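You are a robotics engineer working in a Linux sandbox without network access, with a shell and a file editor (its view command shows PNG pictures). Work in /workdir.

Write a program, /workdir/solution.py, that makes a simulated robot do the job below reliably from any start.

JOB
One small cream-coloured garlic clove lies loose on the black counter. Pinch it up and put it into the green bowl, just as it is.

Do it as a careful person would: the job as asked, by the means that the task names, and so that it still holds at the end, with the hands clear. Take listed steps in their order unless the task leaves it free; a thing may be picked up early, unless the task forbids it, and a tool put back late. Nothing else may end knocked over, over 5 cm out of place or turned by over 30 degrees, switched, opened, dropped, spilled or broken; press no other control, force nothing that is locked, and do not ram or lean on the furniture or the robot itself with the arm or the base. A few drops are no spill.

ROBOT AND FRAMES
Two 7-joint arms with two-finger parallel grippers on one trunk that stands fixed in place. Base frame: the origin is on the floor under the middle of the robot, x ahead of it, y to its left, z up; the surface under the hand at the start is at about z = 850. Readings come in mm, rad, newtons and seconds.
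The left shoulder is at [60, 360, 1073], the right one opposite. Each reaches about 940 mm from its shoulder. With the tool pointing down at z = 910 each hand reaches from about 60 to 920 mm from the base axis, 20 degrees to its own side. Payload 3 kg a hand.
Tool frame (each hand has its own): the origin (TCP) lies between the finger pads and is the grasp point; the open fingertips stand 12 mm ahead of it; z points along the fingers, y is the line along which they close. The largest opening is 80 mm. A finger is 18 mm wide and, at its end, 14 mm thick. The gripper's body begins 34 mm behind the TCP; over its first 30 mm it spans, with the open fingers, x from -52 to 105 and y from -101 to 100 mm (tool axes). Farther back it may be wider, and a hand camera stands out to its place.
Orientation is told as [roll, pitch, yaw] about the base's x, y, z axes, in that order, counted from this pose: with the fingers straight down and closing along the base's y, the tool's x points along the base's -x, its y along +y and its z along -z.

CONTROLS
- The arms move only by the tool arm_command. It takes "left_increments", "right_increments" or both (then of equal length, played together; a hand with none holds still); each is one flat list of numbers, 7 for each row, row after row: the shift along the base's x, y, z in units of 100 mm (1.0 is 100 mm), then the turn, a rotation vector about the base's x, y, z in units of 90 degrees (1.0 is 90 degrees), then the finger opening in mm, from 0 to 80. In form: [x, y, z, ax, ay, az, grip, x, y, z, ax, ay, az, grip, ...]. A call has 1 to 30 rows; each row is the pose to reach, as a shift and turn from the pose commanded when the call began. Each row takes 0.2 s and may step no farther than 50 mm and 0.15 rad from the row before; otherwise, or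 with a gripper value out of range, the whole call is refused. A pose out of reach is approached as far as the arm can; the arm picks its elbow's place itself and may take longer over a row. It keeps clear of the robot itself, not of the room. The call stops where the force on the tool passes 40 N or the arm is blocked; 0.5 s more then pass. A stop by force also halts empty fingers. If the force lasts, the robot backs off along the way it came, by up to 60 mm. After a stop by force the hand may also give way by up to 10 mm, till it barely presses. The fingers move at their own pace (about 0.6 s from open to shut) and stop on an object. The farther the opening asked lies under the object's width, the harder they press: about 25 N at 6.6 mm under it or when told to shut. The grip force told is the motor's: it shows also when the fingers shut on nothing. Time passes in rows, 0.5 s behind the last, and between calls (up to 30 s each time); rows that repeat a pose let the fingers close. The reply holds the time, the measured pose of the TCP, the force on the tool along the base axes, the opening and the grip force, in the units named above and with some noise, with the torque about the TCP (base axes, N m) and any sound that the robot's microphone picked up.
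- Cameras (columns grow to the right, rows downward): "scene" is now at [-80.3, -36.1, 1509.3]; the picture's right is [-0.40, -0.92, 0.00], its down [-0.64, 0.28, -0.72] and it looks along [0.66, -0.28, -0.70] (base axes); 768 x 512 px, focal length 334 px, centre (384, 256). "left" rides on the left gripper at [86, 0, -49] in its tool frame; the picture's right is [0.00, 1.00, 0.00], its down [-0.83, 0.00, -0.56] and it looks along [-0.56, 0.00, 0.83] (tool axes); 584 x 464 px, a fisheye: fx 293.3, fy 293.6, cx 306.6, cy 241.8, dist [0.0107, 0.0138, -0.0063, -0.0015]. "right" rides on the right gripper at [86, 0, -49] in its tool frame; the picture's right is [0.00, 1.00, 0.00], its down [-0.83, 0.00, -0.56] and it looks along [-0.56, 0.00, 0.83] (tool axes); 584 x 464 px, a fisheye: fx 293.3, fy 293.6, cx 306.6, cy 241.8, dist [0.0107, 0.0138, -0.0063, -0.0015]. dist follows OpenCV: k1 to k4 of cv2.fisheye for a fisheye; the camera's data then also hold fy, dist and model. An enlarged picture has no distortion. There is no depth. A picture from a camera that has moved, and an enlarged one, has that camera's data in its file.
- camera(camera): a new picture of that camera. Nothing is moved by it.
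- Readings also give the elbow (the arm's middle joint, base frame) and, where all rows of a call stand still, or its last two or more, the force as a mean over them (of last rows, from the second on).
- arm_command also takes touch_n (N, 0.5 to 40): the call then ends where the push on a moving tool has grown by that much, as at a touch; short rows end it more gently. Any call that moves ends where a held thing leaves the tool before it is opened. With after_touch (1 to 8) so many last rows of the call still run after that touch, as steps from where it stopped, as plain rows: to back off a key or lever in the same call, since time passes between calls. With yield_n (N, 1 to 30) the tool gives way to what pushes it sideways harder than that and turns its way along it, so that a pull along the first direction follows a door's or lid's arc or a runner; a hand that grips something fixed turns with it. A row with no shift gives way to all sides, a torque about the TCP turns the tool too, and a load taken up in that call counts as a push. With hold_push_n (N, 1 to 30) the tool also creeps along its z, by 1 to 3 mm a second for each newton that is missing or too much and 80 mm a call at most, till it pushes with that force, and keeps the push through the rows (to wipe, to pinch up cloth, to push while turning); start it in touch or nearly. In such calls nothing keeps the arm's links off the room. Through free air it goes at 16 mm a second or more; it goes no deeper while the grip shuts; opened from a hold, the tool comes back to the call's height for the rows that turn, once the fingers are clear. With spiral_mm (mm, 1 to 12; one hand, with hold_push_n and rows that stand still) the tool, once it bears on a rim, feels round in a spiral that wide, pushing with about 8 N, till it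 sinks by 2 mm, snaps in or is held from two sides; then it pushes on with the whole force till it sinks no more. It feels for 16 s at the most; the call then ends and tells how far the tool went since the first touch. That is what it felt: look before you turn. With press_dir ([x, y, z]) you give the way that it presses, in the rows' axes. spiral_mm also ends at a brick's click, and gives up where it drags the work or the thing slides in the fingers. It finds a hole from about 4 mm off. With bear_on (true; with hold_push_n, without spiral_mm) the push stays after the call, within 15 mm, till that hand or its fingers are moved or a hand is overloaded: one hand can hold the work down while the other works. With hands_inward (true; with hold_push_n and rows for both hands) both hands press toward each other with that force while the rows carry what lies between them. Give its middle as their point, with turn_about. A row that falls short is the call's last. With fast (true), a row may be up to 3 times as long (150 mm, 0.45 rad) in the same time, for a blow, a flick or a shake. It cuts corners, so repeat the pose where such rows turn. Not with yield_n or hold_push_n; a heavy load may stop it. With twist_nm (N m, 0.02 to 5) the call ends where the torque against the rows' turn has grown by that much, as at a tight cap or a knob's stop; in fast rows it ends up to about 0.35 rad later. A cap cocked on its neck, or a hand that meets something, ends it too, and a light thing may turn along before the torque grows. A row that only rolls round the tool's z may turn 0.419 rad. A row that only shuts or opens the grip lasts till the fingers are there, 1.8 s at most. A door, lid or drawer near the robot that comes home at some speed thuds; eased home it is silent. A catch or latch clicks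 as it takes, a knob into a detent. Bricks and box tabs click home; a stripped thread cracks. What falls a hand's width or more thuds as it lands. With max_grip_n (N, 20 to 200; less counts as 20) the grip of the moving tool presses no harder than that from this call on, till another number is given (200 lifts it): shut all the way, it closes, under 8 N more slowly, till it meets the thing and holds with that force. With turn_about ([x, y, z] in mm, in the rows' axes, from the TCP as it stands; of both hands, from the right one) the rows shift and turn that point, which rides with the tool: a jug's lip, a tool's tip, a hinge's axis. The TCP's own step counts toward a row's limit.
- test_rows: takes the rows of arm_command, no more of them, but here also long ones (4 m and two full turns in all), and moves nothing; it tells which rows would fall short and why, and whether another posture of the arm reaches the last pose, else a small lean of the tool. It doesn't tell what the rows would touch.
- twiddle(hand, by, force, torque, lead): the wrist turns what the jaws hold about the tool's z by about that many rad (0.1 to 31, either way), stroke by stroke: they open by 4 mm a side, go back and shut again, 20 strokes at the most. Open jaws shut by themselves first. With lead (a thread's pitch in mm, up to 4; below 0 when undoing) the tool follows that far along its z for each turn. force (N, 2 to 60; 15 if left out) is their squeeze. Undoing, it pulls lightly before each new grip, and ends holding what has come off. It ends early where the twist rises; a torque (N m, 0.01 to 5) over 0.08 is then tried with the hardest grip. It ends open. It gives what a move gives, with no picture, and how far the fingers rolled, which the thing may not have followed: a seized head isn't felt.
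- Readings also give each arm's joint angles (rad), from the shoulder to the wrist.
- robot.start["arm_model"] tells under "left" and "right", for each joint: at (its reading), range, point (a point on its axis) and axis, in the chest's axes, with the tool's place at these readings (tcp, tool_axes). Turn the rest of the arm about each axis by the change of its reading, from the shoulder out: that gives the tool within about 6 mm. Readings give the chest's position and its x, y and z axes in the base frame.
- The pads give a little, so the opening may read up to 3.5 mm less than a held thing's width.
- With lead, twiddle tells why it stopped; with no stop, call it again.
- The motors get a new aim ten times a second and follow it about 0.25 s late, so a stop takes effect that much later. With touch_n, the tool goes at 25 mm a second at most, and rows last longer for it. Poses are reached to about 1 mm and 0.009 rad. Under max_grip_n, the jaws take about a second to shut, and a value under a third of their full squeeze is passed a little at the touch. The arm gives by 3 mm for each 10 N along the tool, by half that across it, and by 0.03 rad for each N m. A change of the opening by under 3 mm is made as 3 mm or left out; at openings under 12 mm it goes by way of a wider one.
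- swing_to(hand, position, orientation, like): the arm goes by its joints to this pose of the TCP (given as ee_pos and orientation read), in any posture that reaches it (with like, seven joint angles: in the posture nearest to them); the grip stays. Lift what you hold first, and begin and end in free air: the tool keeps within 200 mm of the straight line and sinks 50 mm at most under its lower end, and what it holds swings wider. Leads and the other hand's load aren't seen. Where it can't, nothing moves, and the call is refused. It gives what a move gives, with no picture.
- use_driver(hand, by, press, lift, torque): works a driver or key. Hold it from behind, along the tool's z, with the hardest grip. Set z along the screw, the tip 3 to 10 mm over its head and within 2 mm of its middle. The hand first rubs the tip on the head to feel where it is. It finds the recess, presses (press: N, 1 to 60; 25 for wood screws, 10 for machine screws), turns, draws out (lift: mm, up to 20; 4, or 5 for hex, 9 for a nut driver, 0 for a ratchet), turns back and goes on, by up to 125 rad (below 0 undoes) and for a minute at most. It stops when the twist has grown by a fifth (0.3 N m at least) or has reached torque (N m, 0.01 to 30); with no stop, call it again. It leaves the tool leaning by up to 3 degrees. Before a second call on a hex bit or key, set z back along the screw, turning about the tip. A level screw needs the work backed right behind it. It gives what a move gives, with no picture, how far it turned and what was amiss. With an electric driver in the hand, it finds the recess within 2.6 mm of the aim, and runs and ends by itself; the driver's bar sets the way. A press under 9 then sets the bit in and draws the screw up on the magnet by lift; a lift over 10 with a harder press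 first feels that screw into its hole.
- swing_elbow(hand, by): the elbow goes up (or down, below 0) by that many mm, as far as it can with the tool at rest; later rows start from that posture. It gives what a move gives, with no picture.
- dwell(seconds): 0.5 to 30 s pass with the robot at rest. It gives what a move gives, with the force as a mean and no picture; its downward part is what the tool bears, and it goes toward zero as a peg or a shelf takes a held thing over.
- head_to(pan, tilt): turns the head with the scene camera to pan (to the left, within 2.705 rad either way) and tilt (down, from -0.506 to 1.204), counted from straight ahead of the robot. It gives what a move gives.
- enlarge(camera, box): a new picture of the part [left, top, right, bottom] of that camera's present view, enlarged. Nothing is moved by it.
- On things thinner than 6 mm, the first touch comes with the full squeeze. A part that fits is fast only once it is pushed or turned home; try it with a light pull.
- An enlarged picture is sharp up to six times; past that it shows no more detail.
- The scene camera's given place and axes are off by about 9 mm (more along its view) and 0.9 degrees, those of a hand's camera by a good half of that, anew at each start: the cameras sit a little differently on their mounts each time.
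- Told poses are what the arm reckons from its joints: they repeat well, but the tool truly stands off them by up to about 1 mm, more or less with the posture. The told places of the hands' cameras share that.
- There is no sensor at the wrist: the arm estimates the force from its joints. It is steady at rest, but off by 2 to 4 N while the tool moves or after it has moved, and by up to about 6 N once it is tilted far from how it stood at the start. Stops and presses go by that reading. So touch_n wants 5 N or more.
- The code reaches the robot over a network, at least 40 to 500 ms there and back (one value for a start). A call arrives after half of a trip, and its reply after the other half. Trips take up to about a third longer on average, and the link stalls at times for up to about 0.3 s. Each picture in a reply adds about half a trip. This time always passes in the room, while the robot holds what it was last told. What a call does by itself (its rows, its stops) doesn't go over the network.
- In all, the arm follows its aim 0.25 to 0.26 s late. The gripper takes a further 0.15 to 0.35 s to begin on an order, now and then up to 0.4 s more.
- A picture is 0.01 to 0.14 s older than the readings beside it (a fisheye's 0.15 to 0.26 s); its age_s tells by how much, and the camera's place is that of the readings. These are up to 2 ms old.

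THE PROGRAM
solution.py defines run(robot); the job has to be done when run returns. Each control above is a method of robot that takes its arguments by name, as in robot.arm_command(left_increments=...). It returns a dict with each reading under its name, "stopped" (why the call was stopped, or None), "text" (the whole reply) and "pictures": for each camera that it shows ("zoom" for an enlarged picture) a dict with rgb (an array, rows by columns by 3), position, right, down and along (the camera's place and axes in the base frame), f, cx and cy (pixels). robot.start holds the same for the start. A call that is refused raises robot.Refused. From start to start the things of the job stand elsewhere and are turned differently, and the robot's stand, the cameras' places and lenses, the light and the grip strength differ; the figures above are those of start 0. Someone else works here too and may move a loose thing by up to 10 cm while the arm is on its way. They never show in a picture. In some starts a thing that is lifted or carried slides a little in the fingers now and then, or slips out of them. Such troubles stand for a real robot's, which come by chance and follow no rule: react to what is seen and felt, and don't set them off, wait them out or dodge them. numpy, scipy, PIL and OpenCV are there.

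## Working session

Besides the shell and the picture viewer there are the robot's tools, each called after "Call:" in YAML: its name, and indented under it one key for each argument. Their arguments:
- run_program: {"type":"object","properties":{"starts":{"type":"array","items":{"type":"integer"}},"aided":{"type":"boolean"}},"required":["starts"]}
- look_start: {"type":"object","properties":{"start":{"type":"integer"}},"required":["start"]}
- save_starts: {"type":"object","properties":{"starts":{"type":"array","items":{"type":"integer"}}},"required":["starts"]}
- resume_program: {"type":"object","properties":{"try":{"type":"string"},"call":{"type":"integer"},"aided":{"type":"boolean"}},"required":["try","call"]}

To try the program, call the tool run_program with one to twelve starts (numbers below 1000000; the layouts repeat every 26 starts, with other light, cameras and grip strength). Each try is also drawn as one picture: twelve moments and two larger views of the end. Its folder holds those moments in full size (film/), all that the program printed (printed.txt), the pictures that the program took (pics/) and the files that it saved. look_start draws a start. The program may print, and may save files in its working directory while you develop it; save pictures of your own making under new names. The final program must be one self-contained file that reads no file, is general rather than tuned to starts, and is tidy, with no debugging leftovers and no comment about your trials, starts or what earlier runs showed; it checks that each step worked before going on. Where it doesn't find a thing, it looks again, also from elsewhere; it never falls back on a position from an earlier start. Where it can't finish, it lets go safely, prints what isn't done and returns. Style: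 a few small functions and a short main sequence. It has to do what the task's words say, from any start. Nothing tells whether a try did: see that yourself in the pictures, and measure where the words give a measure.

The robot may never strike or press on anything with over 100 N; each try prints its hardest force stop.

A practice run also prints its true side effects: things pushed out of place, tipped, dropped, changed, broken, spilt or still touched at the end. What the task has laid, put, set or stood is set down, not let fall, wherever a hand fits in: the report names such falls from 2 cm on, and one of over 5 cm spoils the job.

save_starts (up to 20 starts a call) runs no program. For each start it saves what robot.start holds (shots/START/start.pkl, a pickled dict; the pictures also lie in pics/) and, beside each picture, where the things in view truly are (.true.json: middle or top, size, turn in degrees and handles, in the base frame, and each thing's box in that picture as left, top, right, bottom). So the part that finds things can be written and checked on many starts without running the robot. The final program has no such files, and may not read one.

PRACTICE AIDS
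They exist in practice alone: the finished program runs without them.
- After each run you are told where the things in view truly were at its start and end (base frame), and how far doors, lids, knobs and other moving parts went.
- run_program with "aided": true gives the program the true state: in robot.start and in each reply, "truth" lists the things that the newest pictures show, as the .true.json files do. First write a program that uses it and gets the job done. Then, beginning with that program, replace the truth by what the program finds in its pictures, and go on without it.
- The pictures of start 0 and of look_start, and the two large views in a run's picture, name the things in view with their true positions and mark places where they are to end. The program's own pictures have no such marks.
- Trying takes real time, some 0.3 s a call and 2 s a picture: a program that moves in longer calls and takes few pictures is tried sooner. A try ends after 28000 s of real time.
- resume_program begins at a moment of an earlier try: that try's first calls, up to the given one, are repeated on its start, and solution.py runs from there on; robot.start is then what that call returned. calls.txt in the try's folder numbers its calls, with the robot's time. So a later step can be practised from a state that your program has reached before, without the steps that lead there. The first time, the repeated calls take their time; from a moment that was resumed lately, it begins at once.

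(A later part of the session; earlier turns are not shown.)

Call:
run_program:
  starts: [4,30,0,1,2,3,7,9,10,11,27,35]
  aided: true

```text
start 4: the program ran to its end; ended at 331 s after 217 calls; force stops 0; side effects: none; picture: runs/026_start4/film.png
truly, at the start (base frame, mm): bowl middle [536.0, -36.0, 884.0], turned 158.0 degrees; garlic husk middle [467.0, 28.0, 856.0], turned -90.0 degrees; ramekin middle [347.0, 230.0, 873.0], turned -90.0 degrees; garlic husk middle [467.0, 27.0, 853.0], turned -90.0 degrees
truly, at the end (base frame, mm): garlic clove middle [544.0, -33.0, 859.0], turned 162.0 degrees; bowl middle [536.0, -36.0, 884.0], turned 158.0 degrees; ramekin middle [347.0, 230.0, 873.0], turned -90.0 degrees
      plan_grasp for [467.   31.1] area 4526 D 94 bearing -45 truth [([467.0, 28.0, 856.0], -90.0, 90)]
      plan_grasp -> [466.2  35.  865. ] yaw 105 lean 34 op 38.2 (0.4s)
Setback: the pinch didn't take the clove.
      plan_grasp for [472.1  28. ] area 4338 D 89 bearing -46 truth [([473.0, 25.0, 856.0], -119.0, 90)]
      plan_grasp -> [471.9  27.  865. ] yaw 150 lean 34 op 25.4 (0.4s)
Setback (planted): drop at bearing 84 D 92 hold True
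Setback: planted.
      plan_grasp for [ 617.1 -103. ] area 4948 D 106 bearing 141 truth [([617.0, -102.0, 856.0], -168.0, 90)]
      plan_grasp -> [614.9 -99.8 864.6] yaw -15 lean 23 op 39.1 (0.4s)
Setback (planted): drop at bearing 206 D 100 hold True
 99 t152.5 r n1 {'max_grip_n': 20} pos [624.1, 7.7, 952.2] ori [-0.003, 0.005, -0.808] F [-0.1, -0.7, -1.5] ask 39.1 gap 39.6 gf 0.1  thud
Setback: planted.
      plan_grasp for [668.6 -46.7] area 4951 D 135 bearing 176 truth [([672.0, -45.0, 856.0], 118.0, 90)]
      plan_grasp -> [670.2 -47.8 864.6] yaw -50 lean 23 op 38.5 (0.4s)
Setback (planted): drop at bearing 312 D 89 hold True
135 t207.0 r n1 {'max_grip_n': 20} pos [474.7, 29.7, 951.7] ori [0.002, -0.002, 1.119] F [0.7, -0.4, -0.1] ask 35.5 gap 35.7 gf 0.0  thud
Setback: planted.
      plan_grasp for [476.8  44.7] area 4992 D 100 bearing -55 truth [([476.0, 42.0, 855.0], -92.0, 90)]
      plan_grasp -> [475.6  48.8 865. ] yaw 90 lean 34 op 38.8 (0.4s)
Setback (planted): drop at bearing 204 D 93 hold True
Setback: planted.
      plan_grasp for [672.1 -38.2] area 4964 D 138 bearing 179 truth [([675.0, -37.0, 856.0], 109.0, 90)]
      plan_grasp -> [674.5 -41.5 865. ] yaw -55 lean 34 op 38.1 (0.4s)
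Done: the clove lies in the green bowl.
210    TRUTH garlic husk [538. -33. 882.] -> [538.0, -33.0, 875.0] yaw 155.0 tilt 81
211    TRUTH garlic husk [538. -33. 875.] -> [545.0, -33.0, 860.0] yaw 162.0 tilt 90

start 30: the program ran to its end; ended at 529 s after 631 calls; force stops 0; side effects: none; picture: runs/026_start30/film.png
truly, at the start (base frame, mm): bowl middle [536.0, -36.0, 884.0], turned 158.0 degrees; ramekin middle [347.0, 230.0, 873.0], turned -90.0 degrees; garlic husk middle [467.0, 28.0, 856.0], turned -90.0 degrees
truly, at the end (base frame, mm): bowl middle [603.0, -65.0, 884.0], turned 158.0 degrees; ramekin middle [347.0, 230.0, 873.0], turned -90.0 degrees
 12    TRUTH bowl [536. -36. 884.] -> [603.0, -65.0, 884.0] yaw 158.0 tilt 0
      plan_grasp for [466.7  29.5] area 4966 D 93 bearing -45 truth [([467.0, 28.0, 856.0], -90.0, 90)]
      plan_grasp -> [465.4  33.3 865. ] yaw 105 lean 34 op 37.9 (0.4s)
Setback: the bowl has moved.
      plan_grasp for [467.3  29.6] area 4893 D 164 bearing -35 truth [([467.0, 28.0, 856.0], -90.0, 90)]
      plan_grasp -> [466.1  32.4 862. ] yaw -80 lean 0 op 38.2 (0.4s)
Setback (planted): drop at bearing 54 D 98 hold True
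Setback: planted.
      plan_grasp for [ 543.3 -140.4] area 4919 D 95 bearing 53 truth [([547.0, -141.0, 856.0], 31.0, 90)]
      plan_grasp -> [ 542.3 -142.2  864.6] yaw -140 lean 23 op 38.4 (0.4s)
Setback (planted): drop at bearing 97 D 89 hold True
Setback: planted.
      plan_grasp for [ 609.6 -154.8] area 4909 D 89 bearing 96 truth [([613.0, -153.0, 856.0], 114.0, 90)]
      plan_grasp -> [ 612.3 -157.2  865. ] yaw -80 lean 34 op 39.3 (0.4s)
Setback (planted): drop at bearing 50 D 95 hold True
Setback: planted.
Setback: the clove isn't found.
Setback: the clove isn't found.
Setback: the clove isn't found.
Setback: the clove isn't found.
Setback: the clove isn't found.
Setback: the clove isn't found.
Setback: the clove isn't found.
Setback: the clove isn't found.
Setback: the clove isn't found.
Setback: the clove isn't found.
Not done: the clove has not been put into the green bowl.
118    TRUTH garlic husk [ 580. -178.  942.] -> [541.0, -138.0, 941.0] yaw -108.0 tilt 98
119    TRUTH garlic husk [ 541. -138.  941.] -> [569.0, -103.0, 856.0] yaw -169.0 tilt 90

start 0: the program ran to its end; ended at 231 s after 161 calls; force stops 0; side effects: none; picture: runs/026_start0/film.png
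truly, at the start (base frame, mm): bowl middle [548.0, -236.0, 884.0], turned 47.0 degrees; garlic husk middle [467.0, 28.0, 856.0], turned -90.0 degrees; garlic husk middle [467.0, 27.0, 853.0], turned -90.0 degrees; ramekin middle [687.0, 230.0, 873.0], turned -90.0 degrees
truly, at the end (base frame, mm): bowl middle [548.0, -237.0, 884.0], turned 47.0 degrees; garlic husk middle [544.0, -235.0, 860.0], turned -151.0 degrees; garlic husk middle [543.0, -236.0, 857.0], turned -151.0 degrees
truly, parts that move: left crockery cupboard door turns from 0 (shut) to 108 (open) degrees: 0 at the start, 0 to 0 on the way, 0 at the end
      plan_grasp for [468.8  29.2] area 4929 D 277 bearing -73 truth [([467.0, 28.0, 856.0], -90.0, 90)]
      plan_grasp -> [466.6  30.  862. ] yaw 70 lean 0 op 39.1 (0.4s)
Setback (planted): drop at bearing 262 D 96 hold True
 25 t39.8 r n1 {'max_grip_n': 20} pos [560.3, -140.9, 951.7] ori [-0.002, 0.002, 0.245] F [-1.6, -1.4, -0.5] ask 39.1 gap 39.5 gf 0.1  thud
Setback: planted.
      plan_grasp for [ 560.6 -143. ] area 4958 D 94 bearing -98 truth [([559.0, -143.0, 856.0], -146.0, 90)]
      plan_grasp -> [ 565.  -138.   864.8] yaw 45 lean 46 op 38.2 (0.4s)
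Setback (planted): drop at bearing 145 D 100 hold True
Setback: planted.
      plan_grasp for [ 660.4 -312.6] area 4980 D 136 bearing 146 truth [([663.0, -314.0, 856.0], 78.0, 90)]
      plan_grasp -> [ 659.7 -312.1  864.6] yaw -80 lean 23 op 37.2 (0.4s)
Setback (planted): drop at bearing 71 D 93 hold True
Setback: planted.
      plan_grasp for [ 535.6 -323.6] area 4952 D 90 bearing 83 truth [([534.0, -326.0, 855.0], 167.0, 90)]
      plan_grasp -> [ 535.  -321.8  865. ] yaw -100 lean 34 op 27.8 (0.4s)
Setback (planted): drop at bearing 1 D 89 hold True
Setback: planted.
      plan_grasp for [ 443.5 -216.8] area 5048 D 105 bearing -9 truth [([443.0, -218.0, 856.0], -143.0, 90)]
      plan_grasp -> [ 441.5 -214.6  864.6] yaw 5 lean -23 op 38.8 (0.4s)
Done: the clove lies in the green bowl.
154    TRUTH garlic husk [ 545. -235.  883.] -> [546.0, -235.0, 875.0] yaw -148.0 tilt 79
155    TRUTH garlic husk [ 546. -235.  875.] -> [544.0, -235.0, 860.0] yaw -151.0 tilt 90

start 1: the program ran to its end; ended at 241 s after 170 calls; force stops 0; side effects: none; picture: runs/026_start1/film.png
truly, at the start (base frame, mm): bowl middle [406.0, -134.0, 884.0], turned -159.0 degrees; garlic husk middle [417.0, 28.0, 856.0], turned -90.0 degrees; garlic husk middle [417.0, 27.0, 853.0], turned -90.0 degrees; ramekin middle [480.0, 335.0, 873.0], turned -90.0 degrees
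truly, at the end (base frame, mm): bowl middle [406.0, -135.0, 884.0], turned -159.0 degrees; ramekin middle [480.0, 335.0, 873.0], turned -90.0 degrees
truly, parts that move: left crockery cupboard door turns from 0 (shut) to 108 (open) degrees: 0 at the start, 0 to 0 on the way, 0 at the end
      plan_grasp for [418.2  28.4] area 4922 D 165 bearing -95 truth [([417.0, 28.0, 856.0], -90.0, 90)]
      plan_grasp -> [416.4  30.2 862. ] yaw -105 lean 0 op 39.2 (0.4s)
Setback (planted): drop at bearing 184 D 97 hold True
Setback: planted.
      plan_grasp for [ 497.7 -127.6] area 4366 D 94 bearing -175 truth [([499.0, -126.0, 856.0], 88.0, 90)]
      plan_grasp -> [ 497.  -126.4  865. ] yaw -10 lean 34 op 26.6 (0.4s)
Setback (planted): drop at bearing 169 D 89 hold True
Setback: planted.
      plan_grasp for [ 535.9 -174.4] area 4912 D 138 bearing 163 truth [([538.0, -175.0, 856.0], 38.0, 90)]
      plan_grasp -> [ 534.3 -177.6  864.6] yaw 25 lean 23 op 39.0 (0.4s)
Setback (planted): drop at bearing 143 D 94 hold True
Setback: planted.
      plan_grasp for [ 482.3 -179.1] area 4963 D 90 bearing 150 truth [([484.0, -177.0, 856.0], 100.0, 90)]
      plan_grasp -> [ 479.8 -179.8  865. ] yaw -25 lean 34 op 31.9 (0.4s)
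Setback (planted): drop at bearing 261 D 91 hold True
Setback: planted.
      plan_grasp for [502.2 -36.3] area 4919 D 139 bearing -135 truth [([502.0, -35.0, 856.0], 179.0, 90)]
      plan_grasp -> [503.4 -34.9 863.5] yaw 0 lean 11 op 38.5 (0.4s)
Done: the clove lies in the green bowl.
163    TRUTH garlic husk [ 406. -134.  883.] -> [407.0, -134.0, 876.0] yaw 179.0 tilt 90
164    TRUTH garlic husk [ 407. -134.  876.] -> [407.0, -134.0, 860.0] yaw 179.0 tilt 90

start 2: the program ran to its end; ended at 256 s after 311 calls; force stops 0; side effects: none; picture: runs/026_start2/film.png
truly, at the start (base frame, mm): bowl middle [493.0, -291.0, 884.0], turned -74.0 degrees; garlic husk middle [417.0, 78.0, 856.0], turned -90.0 degrees; garlic husk middle [417.0, 77.0, 853.0], turned -90.0 degrees; ramekin middle [557.0, 280.0, 873.0], turned -90.0 degrees
truly, at the end (base frame, mm): bowl middle [493.0, -291.0, 884.0], turned -74.0 degrees; garlic husk middle [418.0, -314.0, 855.0], turned -84.0 degrees; garlic husk middle [418.0, -315.0, 852.0], turned -84.0 degrees; ramekin middle [557.0, 280.0, 873.0], turned -90.0 degrees
sp -> [416.8  80.5 862. ] yaw 75 lean 0 op 39.3 (0.4s)
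Setback (planted): drop at bearing 99 D 91 hold True
Setback: planted.
      plan_grasp for [ 505.5 -383.7] area 4885 D 93 bearing 98 truth [([504.0, -382.0, 856.0], -173.0, 90)]
      plan_grasp -> [ 504.7 -385.1  864.6] yaw -85 lean 23 op 27.3 (0.4s)
Setback (planted): drop at bearing 19 D 88 hold True
Setback: planted.
      plan_grasp for [ 414.9 -311.9] area 4783 D 81 bearing 15 truth [([418.0, -314.0, 855.0], -84.0, 90)]
Setback: the hand finds no free way to the clove.
      plan_grasp for [ 414.9 -311.7] area 4788 D 80 bearing 15 truth [([418.0, -314.0, 855.0], -84.0, 90)]
Setback: the hand finds no free way to the clove.
      plan_grasp for [ 414.9 -312.2] area 4820 D 81 bearing 16 truth [([418.0, -314.0, 855.0], -84.0, 90)]
Setback: the hand finds no free way to the clove.
      plan_grasp for [ 414.7 -312. ] area 4753 D 80 bearing 15 truth [([418.0, -314.0, 855.0], -84.0, 90)]
Setback: the hand finds no free way to the clove.
      plan_grasp for [ 414.9 -311.8] area 4776 D 81 bearing 15 truth [([418.0, -314.0, 855.0], -84.0, 90)]
Setback: the hand finds no free way to the clove.
      plan_grasp for [ 414.7 -312. ] area 4792 D 81 bearing 15 truth [([418.0, -314.0, 855.0], -84.0, 90)]
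Setback: the hand finds no free way to the clove.
      plan_grasp for [ 414.8 -311.9] area 4810 D 81 bearing 15 truth [([418.0, -314.0, 855.0], -84.0, 90)]
Setback: the hand finds no free way to the clove.
      plan_grasp for [ 414.4 -312. ] area 4809 D 81 bearing 15 truth [([418.0, -314.0, 855.0], -84.0, 90)]
Setback: the hand finds no free way to the clove.
      plan_grasp for [ 414.6 -311.8] area 4779 D 81 bearing 16 truth [([418.0, -314.0, 855.0], -84.0, 90)]
Setback: the hand finds no free way to the clove.
      plan_grasp for [ 414.3 -312.6] area 4832 D 81 bearing 16 truth [([418.0, -314.0, 855.0], -84.0, 90)]
Setback: the hand finds no free way to the clove.
      plan_grasp for [ 414.2 -312.1] area 4811 D 81 bearing 15 truth [([418.0, -314.0, 855.0], -84.0, 90)]
Setback: the hand finds no free way to the clove.
      plan_grasp for [ 414.2 -312.4] area 4824 D 80 bearing 15 truth [([418.0, -314.0, 855.0], -84.0, 90)]
Setback: the hand finds no free way to the clove.
Not done: the clove has not been put into the green bowl.
 67    TRUTH garlic husk [ 507. -419.  944.] -> [409.0, -320.0, 942.0] yaw -74.0 tilt 113
 68    TRUTH garlic husk [ 409. -320.  942.] -> [418.0, -315.0, 852.0] yaw -84.0 tilt 90

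start 3: the program ran to its end; ended at 311 s after 251 calls; force stops 1, the hardest at 40 N; side effects: none; picture: runs/026_start3/film.png
truly, at the start (base frame, mm): bowl middle [686.0, 137.0, 884.0], turned 23.0 degrees; garlic husk middle [467.0, 78.0, 856.0], turned -90.0 degrees; garlic husk middle [467.0, 77.0, 853.0], turned -90.0 degrees; ramekin middle [530.0, 312.0, 873.0], turned -90.0 degrees
truly, at the end (base frame, mm): bowl middle [686.0, 137.0, 884.0], turned 23.0 degrees; ramekin middle [528.0, 314.0, 873.0], turned -90.0 degrees
      plan_grasp for [468.3  78.9] area 4943 D 224 bearing 15 truth [([467.0, 78.0, 856.0], -90.0, 90)]
      plan_grasp -> [466.5  80.8 862. ] yaw 75 lean 0 op 39.1 (0.4s)
Setback (planted): drop at bearing 303 D 94 hold True
Setback: planted.
      plan_grasp for [634.6 212.5] area 4711 D 93 bearing -57 truth [([633.0, 212.0, 856.0], -118.0, 90)]
      plan_grasp -> [637.4 211.5 865. ] yaw 110 lean 34 op 33.0 (0.4s)
Setback: the pinch didn't take the clove.
      plan_grasp for [638.4 208. ] area 4823 D 87 bearing -57 truth [([637.0, 208.0, 856.0], -124.0, 90)]
      plan_grasp -> [637.2 207.6 864.8] yaw 145 lean 46 op 27.3 (0.4s)
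Setback (planted): drop at bearing 92 D 92 hold True
Setback: planted.
      plan_grasp for [725.8  16.7] area 4983 D 125 bearing 109 truth [([728.0, 19.0, 856.0], 110.0, 90)]
      plan_grasp -> [728.3  18.7 864.6] yaw 85 lean -23 op 39.9 (0.4s)
Setback (planted): drop at bearing 344 D 96 hold True
Setback: planted.
      plan_grasp for [524.8 202.2] area 4903 D 173 bearing -22 truth [([528.0, 202.0, 855.0], 39.0, 90)]
      plan_grasp -> [524.3 199.6 862. ] yaw 25 lean 0 op 39.2 (0.4s)
Setback (planted): drop at bearing 101 D 95 hold True
147 t199.5 l n1 {'max_grip_n': 20} pos [703.6, 43.6, 952.0] ori [-0.003, 0.002, 0.277] F [-0.3, -1.0, -2.2] ask 39.2 gap 39.7 gf 0.0  thud
Setback: planted.
      plan_grasp for [704.8  45.3] area 5738 D 92 bearing 102 truth [([707.0, 46.0, 856.0], 30.0, 90)]
      plan_grasp -> [703.3  47.5 865. ] yaw -100 lean 34 op 34.8 (0.4s)
Setback: the pinch didn't take the clove.
      plan_grasp for [702.4  52.6] area 5797 D 85 bearing 101 truth [([704.0, 52.0, 856.0], 18.0, 90)]
      plan_grasp -> [701.4  54.8 865. ] yaw -100 lean 34 op 33.0 (0.5s)
Done: the clove lies in the green bowl.
243    TRUTH garlic husk [689. 137. 882.] -> [690.0, 136.0, 875.0] yaw 95.0 tilt 56
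244    TRUTH garlic husk [690. 136. 875.] -> [697.0, 135.0, 860.0] yaw 100.0 tilt 90

start 7: the program ran to its end; ended at 460 s after 620 calls; force stops 0; side effects: none; picture: runs/026_start7/film.png
truly, at the start (base frame, mm): bowl middle [656.0, 116.0, 884.0], turned -150.0 degrees; ramekin middle [426.0, 330.0, 873.0], turned -90.0 degrees; garlic husk middle [417.0, 128.0, 856.0], turned -90.0 degrees; garlic husk middle [417.0, 127.0, 853.0], turned -90.0 degrees
truly, at the end (base frame, mm): garlic clove middle [594.0, 110.0, 853.0], turned -101.0 degrees; bowl middle [656.0, 116.0, 884.0], turned -150.0 degrees; ramekin middle [426.0, 330.0, 873.0], turned -90.0 degrees; mortar middle [548.0, -762.0, 895.0], turned -90.0 degrees
      plan_grasp for [418.5 130.9] area 4918 D 237 bearing -3 truth [([417.0, 128.0, 856.0], -90.0, 90)]
      plan_grasp -> [416.7 132.9 862. ] yaw 75 lean 0 op 39.2 (0.4s)
Setback (planted): drop at bearing 99 D 89 hold True
 26 t35.5 l n1 {'max_grip_n': 20} pos [669.1, 28.5, 952.2] ori [0.007, 0.005, -0.63] F [-0.3, 1.7, 1.0] ask 39.2 gap 39.5 gf 0.0  thud
Setback: planted.
      plan_grasp for [663.5  28.7] area 4498 D 89 bearing 96 truth [([664.0, 31.0, 856.0], 161.0, 90)]
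      plan_grasp -> [660.9  25.9 865. ] yaw -110 lean 34 op 27.1 (0.4s)
Setback (planted): drop at bearing 33 D 102 hold True
Setback: planted.
Setback: the clove isn't found.
Setback: the clove isn't found.
Setback: the clove isn't found.
Setback: the clove isn't found.
Setback: the clove isn't found.
Setback: the clove isn't found.
      plan_grasp for [587.4 113. ] area 4001 D 66 bearing 3 truth [([594.0, 112.0, 855.0], -101.0, 90)]
Setback: the hand finds no free way to the clove.
Setback: the clove isn't found.
Setback: the clove isn't found.
Setback: the clove isn't found.
Setback: the clove isn't found.
Setback: the clove isn't found.
Not done: the clove has not been put into the green bowl.
 66    TRUTH garlic husk [602.  17. 942.] -> [570.0, 62.0, 940.0] yaw -20.0 tilt 124
 67    TRUTH garlic husk [570.  62. 940.] -> [594.0, 110.0, 852.0] yaw -101.0 tilt 90

start 9: the program ran to its end; ended at 207 s after 174 calls; force stops 0; side effects: none; picture: runs/026_start9/film.png
truly, at the start (base frame, mm): bowl middle [607.0, -165.0, 884.0], turned -13.0 degrees; garlic husk middle [417.0, 28.0, 856.0], turned -90.0 degrees; garlic husk middle [417.0, 27.0, 853.0], turned -90.0 degrees; ramekin middle [480.0, 381.0, 873.0], turned -90.0 degrees
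truly, at the end (base frame, mm): garlic clove middle [617.0, -165.0, 859.0], turned 163.0 degrees; bowl middle [607.0, -165.0, 884.0], turned -12.0 degrees; ramekin middle [480.0, 381.0, 873.0], turned -90.0 degrees
      plan_grasp for [418.1  29.6] area 5014 D 271 bearing -46 truth [([417.0, 28.0, 856.0], -90.0, 90)]
      plan_grasp -> [416.3  31.3 862. ] yaw 75 lean 0 op 39.4 (0.4s)
Setback (planted): drop at bearing 231 D 92 hold True
Setback: planted.
      plan_grasp for [664.1 -97.1] area 5005 D 90 bearing -131 truth [([662.0, -97.0, 856.0], -137.0, 90)]
      plan_grasp -> [664.8 -95.  864.6] yaw 45 lean 23 op 39.9 (0.4s)
Setback (planted): drop at bearing 240 D 101 hold True
 59 t76.4 r n1 {'max_grip_n': 20} pos [657.0, -77.2, 952.9] ori [0.002, -0.005, -0.421] F [-0.3, 0.1, -2.1] ask 36.9 gap 37.2 gf 0.0  thud
Setback: planted.
      plan_grasp for [ 721.9 -115.5] area 5058 D 126 bearing -157 truth [([723.0, -117.0, 856.0], 25.0, 90)]
      plan_grasp -> [ 719.3 -118.1  863.5] yaw 10 lean 11 op 39.3 (0.4s)
Setback (planted): drop at bearing 86 D 90 hold True
Setback: planted.
      plan_grasp for [ 609.5 -255.3] area 3659 D 90 bearing 92 truth [([611.0, -255.0, 855.0], -22.0, 104)]
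      plan_grasp -> [ 609.4 -257.3  864.6] yaw -85 lean 23 op 22.8 (0.4s)
Setback (planted): drop at bearing 92 D 100 hold True
136 t153.2 r n1 {'max_grip_n': 20} pos [609.8, -266.1, 951.5] ori [-0.004, 0.004, 1.051] F [-2.0, 0.7, -1.4] ask 22.8 gap 22.6 gf 0.1  thud
Setback: planted.
      plan_grasp for [ 612.1 -262.9] area 3777 D 98 bearing 93 truth [([613.0, -264.0, 854.0], 123.0, 104)]
      plan_grasp -> [ 614.5 -268.   864.8] yaw -45 lean 46 op 40.1 (0.4s)
Done: the clove lies in the green bowl.
167    TRUTH garlic husk [ 613. -164.  881.] -> [613.0, -164.0, 875.0] yaw 86.0 tilt 99
168    TRUTH garlic husk [ 613. -164.  875.] -> [618.0, -165.0, 859.0] yaw 163.0 tilt 104

start 10: the program crashed; ended at 221 s after 305 calls; force stops 0; side effects: none; picture: runs/026_start10/film.png
truly, at the start (base frame, mm): bowl middle [600.0, -73.0, 884.0], turned 146.0 degrees; ramekin middle [563.0, 280.0, 873.0], turned -90.0 degrees; garlic husk middle [417.0, 78.0, 856.0], turned -90.0 degrees; garlic husk middle [417.0, 77.0, 853.0], turned -90.0 degrees
truly, at the end (base frame, mm): bowl middle [600.0, -73.0, 884.0], turned 146.0 degrees; garlic husk middle [462.0, -155.0, 856.0], turned -123.0 degrees; garlic husk middle [462.0, -156.0, 853.0], turned -123.0 degrees; ramekin middle [563.0, 280.0, 873.0], turned -90.0 degrees
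121 truth [([651.0, -160.0, 856.0], 134.0, 90)]
      plan_grasp -> [ 652.3 -162.6  864.6] yaw -55 lean 23 op 39.0 (0.4s)
Setback (planted): drop at bearing 285 D 93 hold True
Setback: planted.
      plan_grasp for [642.3  43.1] area 4965 D 125 bearing -111 truth [([641.0, 44.0, 856.0], -137.0, 90)]
      plan_grasp -> [642.1  45.  863.5] yaw 35 lean 11 op 39.9 (0.5s)
Setback (planted): drop at bearing 17 D 99 hold True
106 t116.2 r n1 {'max_grip_n': 20} pos [503.4, -102.5, 951.6] ori [-0.003, 0.0, 0.263] F [-0.2, 0.1, 0.7] ask 39.9 gap 39.6 gf 0.0  thud
Setback: planted.
      plan_grasp for [ 505.6 -104.6] area 4863 D 99 bearing 18 truth [([505.0, -103.0, 856.0], -157.0, 90)]
      plan_grasp -> [ 506.8 -102.8  865. ] yaw -150 lean 34 op 38.4 (0.4s)
Setback: the pinch didn't take the clove.
      plan_grasp for [ 505.4 -101.2] area 4890 D 97 bearing 17 truth [([505.0, -100.0, 856.0], -164.0, 90)]
      plan_grasp -> [ 503.8 -108.   864.8] yaw -120 lean 46 op 33.0 (0.4s)
Setback (planted): drop at bearing 332 D 90 hold True
Setback: planted.
      plan_grasp for [ 464.  -153.6] area 4979 D 155 bearing 31 truth [([462.0, -155.0, 856.0], -123.0, 90)]
Setback: the hand finds no free way to the clove.
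Setback: row 1 steps farther than a row can; nothing moved.
210    TRUTH garlic husk [ 460. -175.  944.] -> [462.0, -154.0, 943.0] yaw -121.0 tilt 99
211    TRUTH garlic husk [ 462. -154.  943.] -> [462.0, -155.0, 856.0] yaw -123.0 tilt 90
Traceback (most recent call last):
  File "solution.py", line 646, in run
    _run(_Log(robot))
    ~~~~^^^^^^^^^^^^^
  File "solution.py", line 549, in run
    hand.park()
    ~~~~~~~~~^^
  File "solution.py", line 336, in park
    self.move(Pose(PARK * self.mirror, 0.0, 0.0))
    ~~~~~~~~~^^^^^^^^^^^^^^^^^^^^^^^^^^^^^^^^^^^^
  File "solution.py", line 276, in move
    self.reply = self.robot.arm_command(**self.rows(way), **options)
                 ~~~~~~~~~~~~~~~~~~~~~~^^^^^^^^^^^^^^^^^^^^^^^^^^^^^
  File "solution.py", line 604, in call
    r = f(**kw); s.n += 1
Refused: row 1 steps farther than a row can; nothing moved

start 11: the program ran to its end; ended at 213 s after 163 calls; force stops 0; side effects: none; picture: runs/026_start11/film.png
truly, at the start (base frame, mm): bowl middle [402.0, -204.0, 884.0], turned 37.0 degrees; ramekin middle [480.0, 249.0, 873.0], turned -90.0 degrees; garlic husk middle [417.0, 78.0, 856.0], turned -90.0 degrees; garlic husk middle [417.0, 77.0, 853.0], turned -90.0 degrees
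truly, at the end (base frame, mm): bowl middle [402.0, -203.0, 884.0], turned 37.0 degrees; ramekin middle [480.0, 249.0, 873.0], turned -90.0 degrees; garlic husk middle [401.0, -199.0, 860.0], turned 134.0 degrees; garlic husk middle [401.0, -199.0, 857.0], turned 134.0 degrees
truly, parts that move: left crockery cupboard door turns from 0 (shut) to 108 (open) degrees: 0 at the start, 0 to 0 on the way, 0 at the end
      plan_grasp for [417.3  78.5] area 4982 D 284 bearing -94 truth [([417.0, 78.0, 856.0], -90.0, 90)]
      plan_grasp -> [415.3  80.1 862. ] yaw 75 lean 0 op 39.5 (0.4s)
Setback (planted): drop at bearing 140 D 93 hold True
 25 t35.6 r n1 {'max_grip_n': 20} pos [470.6, -263.7, 951.3] ori [0.0, 0.002, 0.894] F [-0.5, -0.5, -0.3] ask 39.5 gap 39.4 gf 0.1  thud
Setback: planted.
      plan_grasp for [ 471.1 -267.1] area 4846 D 95 bearing 140 truth [([470.0, -267.0, 856.0], -111.0, 90)]
      plan_grasp -> [ 471.8 -268.1  864.6] yaw -25 lean 23 op 27.8 (0.4s)
Setback (planted): drop at bearing 251 D 95 hold True
Setback: planted.
      plan_grasp for [ 487.8 -135.8] area 4944 D 112 bearing -142 truth [([491.0, -135.0, 856.0], 75.0, 90)]
      plan_grasp -> [ 490.5 -136.4  864.6] yaw 45 lean 23 op 38.7 (0.4s)
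Setback (planted): drop at bearing 128 D 104 hold True
Setback: planted.
      plan_grasp for [ 466.5 -286.2] area 4927 D 106 bearing 129 truth [([469.0, -288.0, 856.0], -14.0, 90)]
      plan_grasp -> [ 463.4 -287.1  864.6] yaw -30 lean 23 op 39.1 (0.4s)
Setback (planted): drop at bearing 86 D 93 hold True
Setback: planted.
      plan_grasp for [ 421.4 -335. ] area 4962 D 133 bearing 99 truth [([421.0, -334.0, 856.0], -147.0, 90)]
      plan_grasp -> [ 423.1 -336.6  863.5] yaw 80 lean -11 op 33.1 (0.5s)
Done: the clove lies in the green bowl.
156    TRUTH garlic husk [ 402. -199.  883.] -> [402.0, -199.0, 876.0] yaw 133.0 tilt 100
157    TRUTH garlic husk [ 402. -199.  876.] -> [401.0, -199.0, 860.0] yaw 134.0 tilt 90

start 27: the program ran to its end; ended at 261 s after 194 calls; force stops 0; side effects: none; picture: runs/026_start27/film.png
truly, at the start (base frame, mm): bowl middle [406.0, -134.0, 884.0], turned -159.0 degrees; ramekin middle [480.0, 335.0, 873.0], turned -90.0 degrees; garlic husk middle [417.0, 28.0, 856.0], turned -90.0 degrees; garlic husk middle [417.0, 27.0, 853.0], turned -90.0 degrees
truly, at the end (base frame, mm): bowl middle [406.0, -134.0, 884.0], turned -159.0 degrees; ramekin middle [480.0, 335.0, 873.0], turned -90.0 degrees
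truly, parts that move: left crockery cupboard door turns from 0 (shut) to 108 (open) degrees: 0 at the start, 0 to 0 on the way, 0 at the end
      plan_grasp for [419.   30.5] area 4927 D 165 bearing -94 truth [([417.0, 28.0, 856.0], -90.0, 90)]
      plan_grasp -> [417.3  32.4 862. ] yaw -105 lean 0 op 39.1 (0.4s)
Setback (planted): drop at bearing 144 D 105 hold True
 25 t39.7 r n1 {'max_grip_n': 20} pos [490.7, -196.7, 952.3] ori [-0.002, 0.007, -0.759] F [0.6, -1.2, 1.1] ask 39.1 gap 39.6 gf 0.0  thud
Setback: planted.
      plan_grasp for [ 494.5 -196.3] area 4946 D 109 bearing 144 truth [([494.0, -199.0, 856.0], -28.0, 90)]
      plan_grasp -> [ 490.2 -195.6  864.6] yaw -30 lean 23 op 38.9 (0.4s)
Setback (planted): drop at bearing 83 D 90 hold True
 65 t84.8 r n1 {'max_grip_n': 20} pos [394.5, -222.3, 951.9] ori [-0.004, 0.002, -1.077] F [-0.5, -0.4, -0.1] ask 38.9 gap 39.2 gf 0.1  thud
Setback: planted.
      plan_grasp for [ 409.7 -245.1] area 4998 D 113 bearing 92 truth [([408.0, -247.0, 856.0], -67.0, 90)]
      plan_grasp -> [ 407.3 -243.4  864.6] yaw -85 lean 23 op 39.2 (0.4s)
Setback (planted): drop at bearing 114 D 98 hold True
Setback: planted.
      plan_grasp for [ 451.2 -209.6] area 5001 D 90 bearing 121 truth [([453.0, -209.0, 856.0], 65.0, 90)]
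      plan_grasp -> [ 448.7 -208.4  865. ] yaw -70 lean 34 op 33.1 (0.4s)
Setback: the pinch didn't take the clove.
      plan_grasp for [ 449.8 -209.3] area 4697 D 88 bearing 120 truth [([451.0, -209.0, 856.0], 57.0, 90)]
      plan_grasp -> [ 450.9 -209.   864.8] yaw -35 lean 46 op 27.4 (0.4s)
Setback (planted): drop at bearing 144 D 98 hold True
Setback: planted.
      plan_grasp for [ 507.7 -226.8] area 4935 D 138 bearing 138 truth [([509.0, -229.0, 856.0], 2.0, 90)]
      plan_grasp -> [ 505.2 -228.5  864.6] yaw -15 lean 23 op 39.2 (0.4s)
Done: the clove lies in the green bowl.
187    TRUTH garlic husk [ 414. -131.  884.] -> [414.0, -131.0, 877.0] yaw 16.0 tilt 84
188    TRUTH garlic husk [ 414. -131.  877.] -> [417.0, -132.0, 860.0] yaw 16.0 tilt 90

start 35: the program ran to its end; ended at 240 s after 211 calls; force stops 0; side effects: none; picture: runs/026_start35/film.png
truly, at the start (base frame, mm): bowl middle [607.0, -165.0, 884.0], turned -13.0 degrees; garlic husk middle [417.0, 28.0, 856.0], turned -90.0 degrees; garlic husk middle [417.0, 27.0, 853.0], turned -90.0 degrees; ramekin middle [480.0, 381.0, 873.0], turned -90.0 degrees
truly, at the end (base frame, mm): bowl middle [607.0, -164.0, 884.0], turned -12.0 degrees; ramekin middle [480.0, 381.0, 873.0], turned -90.0 degrees
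      plan_grasp for [418.5  29. ] area 4962 D 270 bearing -46 truth [([417.0, 28.0, 856.0], -90.0, 90)]
      plan_grasp -> [416.7  30.8 862. ] yaw 75 lean 0 op 39.2 (0.4s)
Setback (planted): drop at bearing 219 D 102 hold True
Setback: planted.
      plan_grasp for [ 683.1 -102.9] area 4882 D 99 bearing -141 truth [([683.0, -102.0, 856.0], -175.0, 90)]
      plan_grasp -> [ 684.8 -102.   864.6] yaw 15 lean 23 op 38.4 (0.4s)
Setback (planted): drop at bearing 121 D 93 hold True
Setback: planted.
      plan_grasp for [ 680.8 -213.4] area 307 D 89 bearing 147 truth [([681.0, -214.0, 856.0], -33.0, 90)]
      plan_grasp -> [ 678.2 -213.2  865. ] yaw -45 lean 34 op 39.6 (0.4s)
Setback (planted): drop at bearing 151 D 89 hold True
Setback: planted.
      plan_grasp for [ 688.6 -215.4] area 5080 D 96 bearing 148 truth [([688.0, -218.0, 856.0], -39.0, 90)]
      plan_grasp -> [ 686.7 -216.6  865. ] yaw -55 lean 34 op 40.0 (0.4s)
Setback (planted): drop at bearing 131 D 104 hold True
Setback: planted.
      plan_grasp for [ 680.5 -255. ] area 4904 D 117 bearing 130 truth [([680.0, -257.0, 856.0], -67.0, 90)]
      plan_grasp -> [ 677.8 -252.3  864.6] yaw -80 lean 23 op 39.1 (0.4s)
Done: the clove lies in the green bowl.
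204    TRUTH garlic husk [ 614. -165.  884.] -> [614.0, -165.0, 877.0] yaw 13.0 tilt 85
205    TRUTH garlic husk [ 614. -165.  877.] -> [616.0, -166.0, 860.0] yaw 9.0 tilt 90
```

```bash
cd /workdir; grep -v "max_grip\| test:" runs/026_start10/log.txt | tail -62 | cut -c1-210; grep " test:" runs/026_start10/log.txt | tail -5 | cut -c1-300
```

```text
133 t154.6 r n9 {} pos [455.5, -133.2, 953.2] ori [0.011, 0.602, -2.616] F [-0.3, 0.6, -0.9] ask 38.4 gap 38.2 gf 0.3  
Setback: the pinch didn't take the clove.
135 t156.8 l n1 {} pos [449.8, 449.9, 1200.0] ori [0.0, 0.0, 0.002] F [-0.1, 0.4, 0.4] ask 80.0 gap 80.1 gf 0.1  
136 t159.8 r n13 {} pos [453.4, -196.2, 1001.6] ori [0.0, 0.487, -2.091] F [0.2, -0.3, -0.5] ask 80.0 gap 79.7 gf 0.1  
      find_bowl -> [592.2 -92.8] R 78.7 (0.0s)
      survey -> {'bowl': array([592.2, -92.8]), 'clove': array([ 498.1, -119.2])} (0.2s)
142 t162.6 r n20 {} pos [453.5, -195.5, 1001.5] ori [0.0, 0.487, -2.077] F [1.0, -0.3, 0.0] ask 80.0 gap 79.7 gf 0.1  
      find_bowl -> [596.1 -72.6] R 75.1 (0.0s)
147 t163.9 r n20 {} pos [453.1, -194.1, 1001.1] ori [0.012, 0.483, -2.052] F [1.5, -3.0, -1.0] ask 80.0 gap 79.7 gf 0.0  
      find_bowl -> [597.8 -72.7] R 75.4 (0.0s)
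      clove_lies_in -> False (0.0s)
152 t165.2 r n20 {} pos [452.0, -193.1, 999.1] ori [0.014, 0.483, -2.035] F [0.3, -2.6, 0.3] ask 80.0 gap 79.7 gf 0.0  
      find_clove_near -> [ 505.1 -100.6] (0.0s)
      find_clove_near -> [ 505.4 -101.2] (0.0s)
      bowl_has_moved -> False (0.0s)
      find_clutter -> 0 (0.0s)
      plan_grasp for [ 505.4 -101.2] area 4890 D 97 bearing 17 truth [([505.0, -100.0, 856.0], -164.0, 90)]
      plan_grasp -> [ 503.8 -108.   864.8] yaw -120 lean 46 op 33.0 (0.4s)
168 t169.3 r n3 {} pos [459.5, -187.7, 952.7] ori [0.005, 0.803, -2.091] F [0.4, -2.2, -0.3] ask 33.0 gap 40.5 gf 0.2  
      bowl_has_moved -> False (0.0s)
      find_clove_near -> [ 505.7 -100.5] (0.0s)
170 t172.7 r n13 {'touch_n': 7} pos [481.3, -146.9, 911.4] ori [0.005, 0.804, -2.089] F [0.9, -2.1, 1.0] ask 33.0 gap 32.6 gf 0.0  
171 t175.9 r n13 {'touch_n': 7} pos [503.1, -108.3, 868.6] ori [-0.005, 0.801, -2.096] F [0.1, -3.4, 1.6] ask 33.0 gap 32.6 gf 0.2  
172 t177.6 r n8 {'touch_n': 5} pos [503.4, -107.8, 865.1] ori [-0.002, 0.796, -2.1] F [-0.4, -0.5, 1.9] ask 33.0 gap 32.6 gf 0.3 stopped in row 5 (right hand): the force on the tool changed by as much as was as
179 t188.2 r n11 {} pos [459.3, -186.6, 952.6] ori [-0.004, 0.796, -2.101] F [0.9, -2.6, 0.2] ask 15.0 gap 19.4 gf 15.5  
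179    TRUTH garlic husk [504. -97. 856.] -> [460.0, -175.0, 944.0] yaw -147.0 tilt 95
210 t193.2 r n15 {} pos [466.1, -163.9, 952.6] ori [0.019, 0.683, -1.639] F [0.7, -2.6, 0.5] ask 15.0 gap 19.4 gf 16.3  
210    TRUTH garlic husk [ 460. -175.  944.] -> [462.0, -154.0, 943.0] yaw -121.0 tilt 99
Setback (planted): drop at bearing 332 D 90 hold True
211    TRUTH garlic husk [ 462. -154.  943.] -> [462.0, -155.0, 856.0] yaw -123.0 tilt 90
Setback: planted.
214 t198.4 l n1 {} pos [449.6, 450.2, 1200.1] ori [0.0, 0.0, 0.002] F [-0.4, 0.9, -0.7] ask 80.0 gap 80.1 gf 0.0  
215 t199.2 r n18 {} pos [466.1, -164.1, 952.5] ori [0.019, 0.681, -1.639] F [0.6, -3.0, 0.7] ask 80.0 gap 80.1 gf 0.0  
      find_bowl -> [592.  -92.7] R 78.5 (0.0s)
      survey -> {'bowl': array([592. , -92.7]), 'clove': array([ 455.8, -173.9])} (0.2s)
221 t201.9 r n18 {} pos [465.0, -164.0, 953.6] ori [0.031, 0.674, -1.623] F [0.8, -2.9, 1.4] ask 80.0 gap 80.1 gf 0.0  
      find_bowl -> [597.  -72.6] R 75.2 (0.0s)
226 t203.2 r n18 {} pos [463.7, -163.8, 953.9] ori [0.044, 0.674, -1.608] F [0.6, -4.0, -0.3] ask 80.0 gap 80.1 gf 0.1  
      find_bowl -> [596.7 -72.7] R 75.1 (0.0s)
      clove_lies_in -> False (0.0s)
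231 t204.6 r n18 {} pos [462.5, -164.0, 954.1] ori [0.043, 0.665, -1.599] F [1.3, -3.3, -0.4] ask 80.0 gap 80.1 gf 0.1  
      find_clove_near -> [ 463.7 -153.2] (0.0s)
236 t206.1 r n18 {} pos [460.4, -164.1, 954.1] ori [0.054, 0.665, -1.583] F [1.3, -3.1, 0.9] ask 80.0 gap 80.1 gf 0.0  
      find_clove_near -> [ 463.2 -153. ] (0.0s)
      find_clove_near -> [ 464.  -153.6] (0.0s)
      bowl_has_moved -> False (0.0s)
      find_clutter -> 0 (0.0s)
      plan_grasp for [ 464.  -153.6] area 4979 D 155 bearing 31 truth [([462.0, -155.0, 856.0], -123.0, 90)]
Setback: the hand finds no free way to the clove.
280 t213.0 l n1 {} pos [449.6, 450.2, 1200.1] ori [0.0, 0.0, 0.0] F [-0.2, 0.7, -0.9] ask 80.0 gap 80.1 gf 0.0  
281 t213.8 r n18 {} pos [459.3, -164.9, 954.2] ori [0.054, 0.656, -1.583] F [1.1, -2.2, 1.3] ask 80.0 gap 80.1 gf 0.1  
      find_bowl -> [592.  -92.6] R 78.6 (0.0s)
      survey -> {'bowl': array([592. , -92.6]), 'clove': array([ 455.7, -173.8])} (0.3s)
287 t216.4 r n18 {} pos [459.5, -165.1, 955.0] ori [0.066, 0.656, -1.568] F [0.3, -2.7, 1.6] ask 80.0 gap 80.1 gf 0.0  
      find_bowl -> [596.9 -72.8] R 75.2 (0.0s)
292 t217.7 r n18 {} pos [458.3, -165.1, 955.0] ori [0.066, 0.656, -1.568] F [0.1, -2.4, 1.3] ask 80.0 gap 80.1 gf 0.0  
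      find_bowl -> [596.9 -72.6] R 75.3 (0.0s)
      clove_lies_in -> False (0.0s)
297 t219.1 r n18 {} pos [457.2, -164.7, 954.7] ori [0.072, 0.651, -1.555] F [0.5, -3.4, 0.7] ask 80.0 gap 80.1 gf 0.1  
      find_clove_near -> [ 463.2 -152.9] (0.0s)
Setback: row 1 steps farther than a row can; nothing moved.
303 t221.3 l n1 {} pos [450.5, 450.4, 1200.0] ori [0.0, 0.0, 0.002] F [0.2, 0.4, -0.4] ask 80.0 gap 80.1 gf 0.1  
295 test: right hand would fall short: row 1, 2, 3, 4 (row 1: joint 5, 6 at its end (1 is at the shoulder); short by 5.0 mm and 0.436 rad; another posture of the arm reaches the last pose)
296 test: right hand would fall short: row 1, 2, 3, 4 (row 1: joint 5, 6 at its end (1 is at the shoulder); short by 7.0 mm and 0.454 rad; another posture of the arm reaches the last pose)
299 test: right hand would fall short: row 1, 2, 3, 4 (row 1: joint 5, 6 at its end (1 is at the shoulder); short by 14.0 mm and 0.436 rad; another posture of the arm reaches the last pose)
300 test: right hand would fall short: row 1, 2, 3, 4 (row 1: joint 5, 6 at its end (1 is at the shoulder); short by 7.0 mm and 0.436 rad; another posture of the arm reaches the last pose)
301 test: right hand would fall short: row 1, 2, 3, 4 (row 1: joint 5, 6 at its end (1 is at the shoulder); short by 6.0 mm and 0.454 rad; another posture of the arm reaches the last pose)
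```

```bash
cd /workdir && grep -n " test:" runs/026_start2/log.txt | sed -n 1,16p | cut -c1-260; grep -h "stopped" runs/026_*/log.txt | grep -v "changed by as much" | cut -c1-260; grep -c . runs/026_*/log.txt
```

```text
89: 82 test: right hand would fall short: row 4, 5 (row 4: joint 4 at its end (1 is at the shoulder); short by 12.0 mm and 0.349 rad; another posture of the arm reaches the last pose)
90: 83 test: right hand would fall short: row 4, 5 (row 4: joint 4 at its end (1 is at the shoulder); short by 17.0 mm and 0.489 rad; another posture of the arm reaches the last pose)
91: 84 test: right hand would fall short: row 4, 5 (row 4: joint 4 at its end (1 is at the shoulder); short by 22.0 mm and 0.628 rad; another posture of the arm reaches the last pose)
92: 85 test: right hand would fall short: row 4, 5 (row 4: joint 4 at its end (1 is at the shoulder); short by 9.0 mm and 0.227 rad; another posture of the arm reaches the last pose)
93: 86 test: right hand would fall short: row 4, 5 (row 4: joint 4 at its end (1 is at the shoulder); short by 11.0 mm and 0.436 rad; another posture of the arm reaches the last pose)
94: 87 test: right hand would fall short: row 4, 5 (row 4: joint 4 at its end (1 is at the shoulder); short by 8.0 mm and 0.332 rad; another posture of the arm reaches the last pose)
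95: 88 test: right hand would fall short: row 4, 5 (row 4: joint 4 at its end (1 is at the shoulder); short by 6.0 mm and 0.227 rad; another posture of the arm reaches the last pose)
96: 89 test: right hand would fall short: row 4, 5 (row 4: joint 4 at its end (1 is at the shoulder); short by 4.0 mm and 0.122 rad; another posture of the arm reaches the last pose)
112:102 test: right hand would fall short: row 4, 5 (row 4: joint 4 at its end (1 is at the shoulder); short by 17.0 mm and 0.489 rad; another posture of the arm reaches the last pose)
113:103 test: right hand would fall short: row 4, 5 (row 4: joint 4 at its end (1 is at the shoulder); short by 13.0 mm and 0.367 rad; another posture of the arm reaches the last pose)
114:104 test: right hand would fall short: row 4, 5 (row 4: joint 4 at its end (1 is at the shoulder); short by 22.0 mm and 0.628 rad; another posture of the arm reaches the last pose)
115:105 test: right hand would fall short: row 4, 5 (row 4: joint 4 at its end (1 is at the shoulder); short by 12.0 mm and 0.419 rad; another posture of the arm reaches the last pose)
116:106 test: right hand would fall short: row 4, 5 (row 4: joint 4 at its end (1 is at the shoulder); short by 9.0 mm and 0.244 rad; another posture of the arm reaches the last pose)
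117:107 test: right hand would fall short: row 4, 5 (row 4: joint 4 at its end (1 is at the shoulder); short by 8.0 mm and 0.367 rad; another posture of the arm reaches the last pose)
118:108 test: right hand would fall short: row 4, 5 (row 4: joint 4 at its end (1 is at the shoulder); short by 6.0 mm and 0.227 rad; another posture of the arm reaches the last pose)
119:109 test: right hand would fall short: row 4, 5 (row 4: joint 4 at its end (1 is at the shoulder); short by 5.0 mm and 0.122 rad; another posture of the arm reaches the last pose)
 51 t68.9 l n1 {'max_grip_n': 20} pos [637.5, 211.4, 865.3] ori [0.005, 0.595, 1.918] F [-1.4, -2.6, -1.4] ask 15.0 gap 14.5 gf 0.3 stopped in row 1 (left hand): the force on the tool passed its limit at 40 N (the readings are from after the stop); the command
185 t202.2 r n3 {} pos [723.9, -249.7, 961.1] ori [-0.007, 0.574, 0.009] F [0.7, 0.3, 0.6] ask 80.0 gap 79.4 gf 0.1 stopped in row 3 (right hand): the arm was blocked; the commanded pose is now the measured one 
runs/026_start0/log.txt:187
runs/026_start1/log.txt:191
runs/026_start10/log.txt:336
runs/026_start11/log.txt:185
runs/026_start2/log.txt:353
runs/026_start27/log.txt:219
runs/026_start3/log.txt:292
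runs/026_start30/log.txt:535
runs/026_start35/log.txt:220
runs/026_start4/log.txt:239
runs/026_start7/log.txt:523
runs/026_start9/log.txt:203
```

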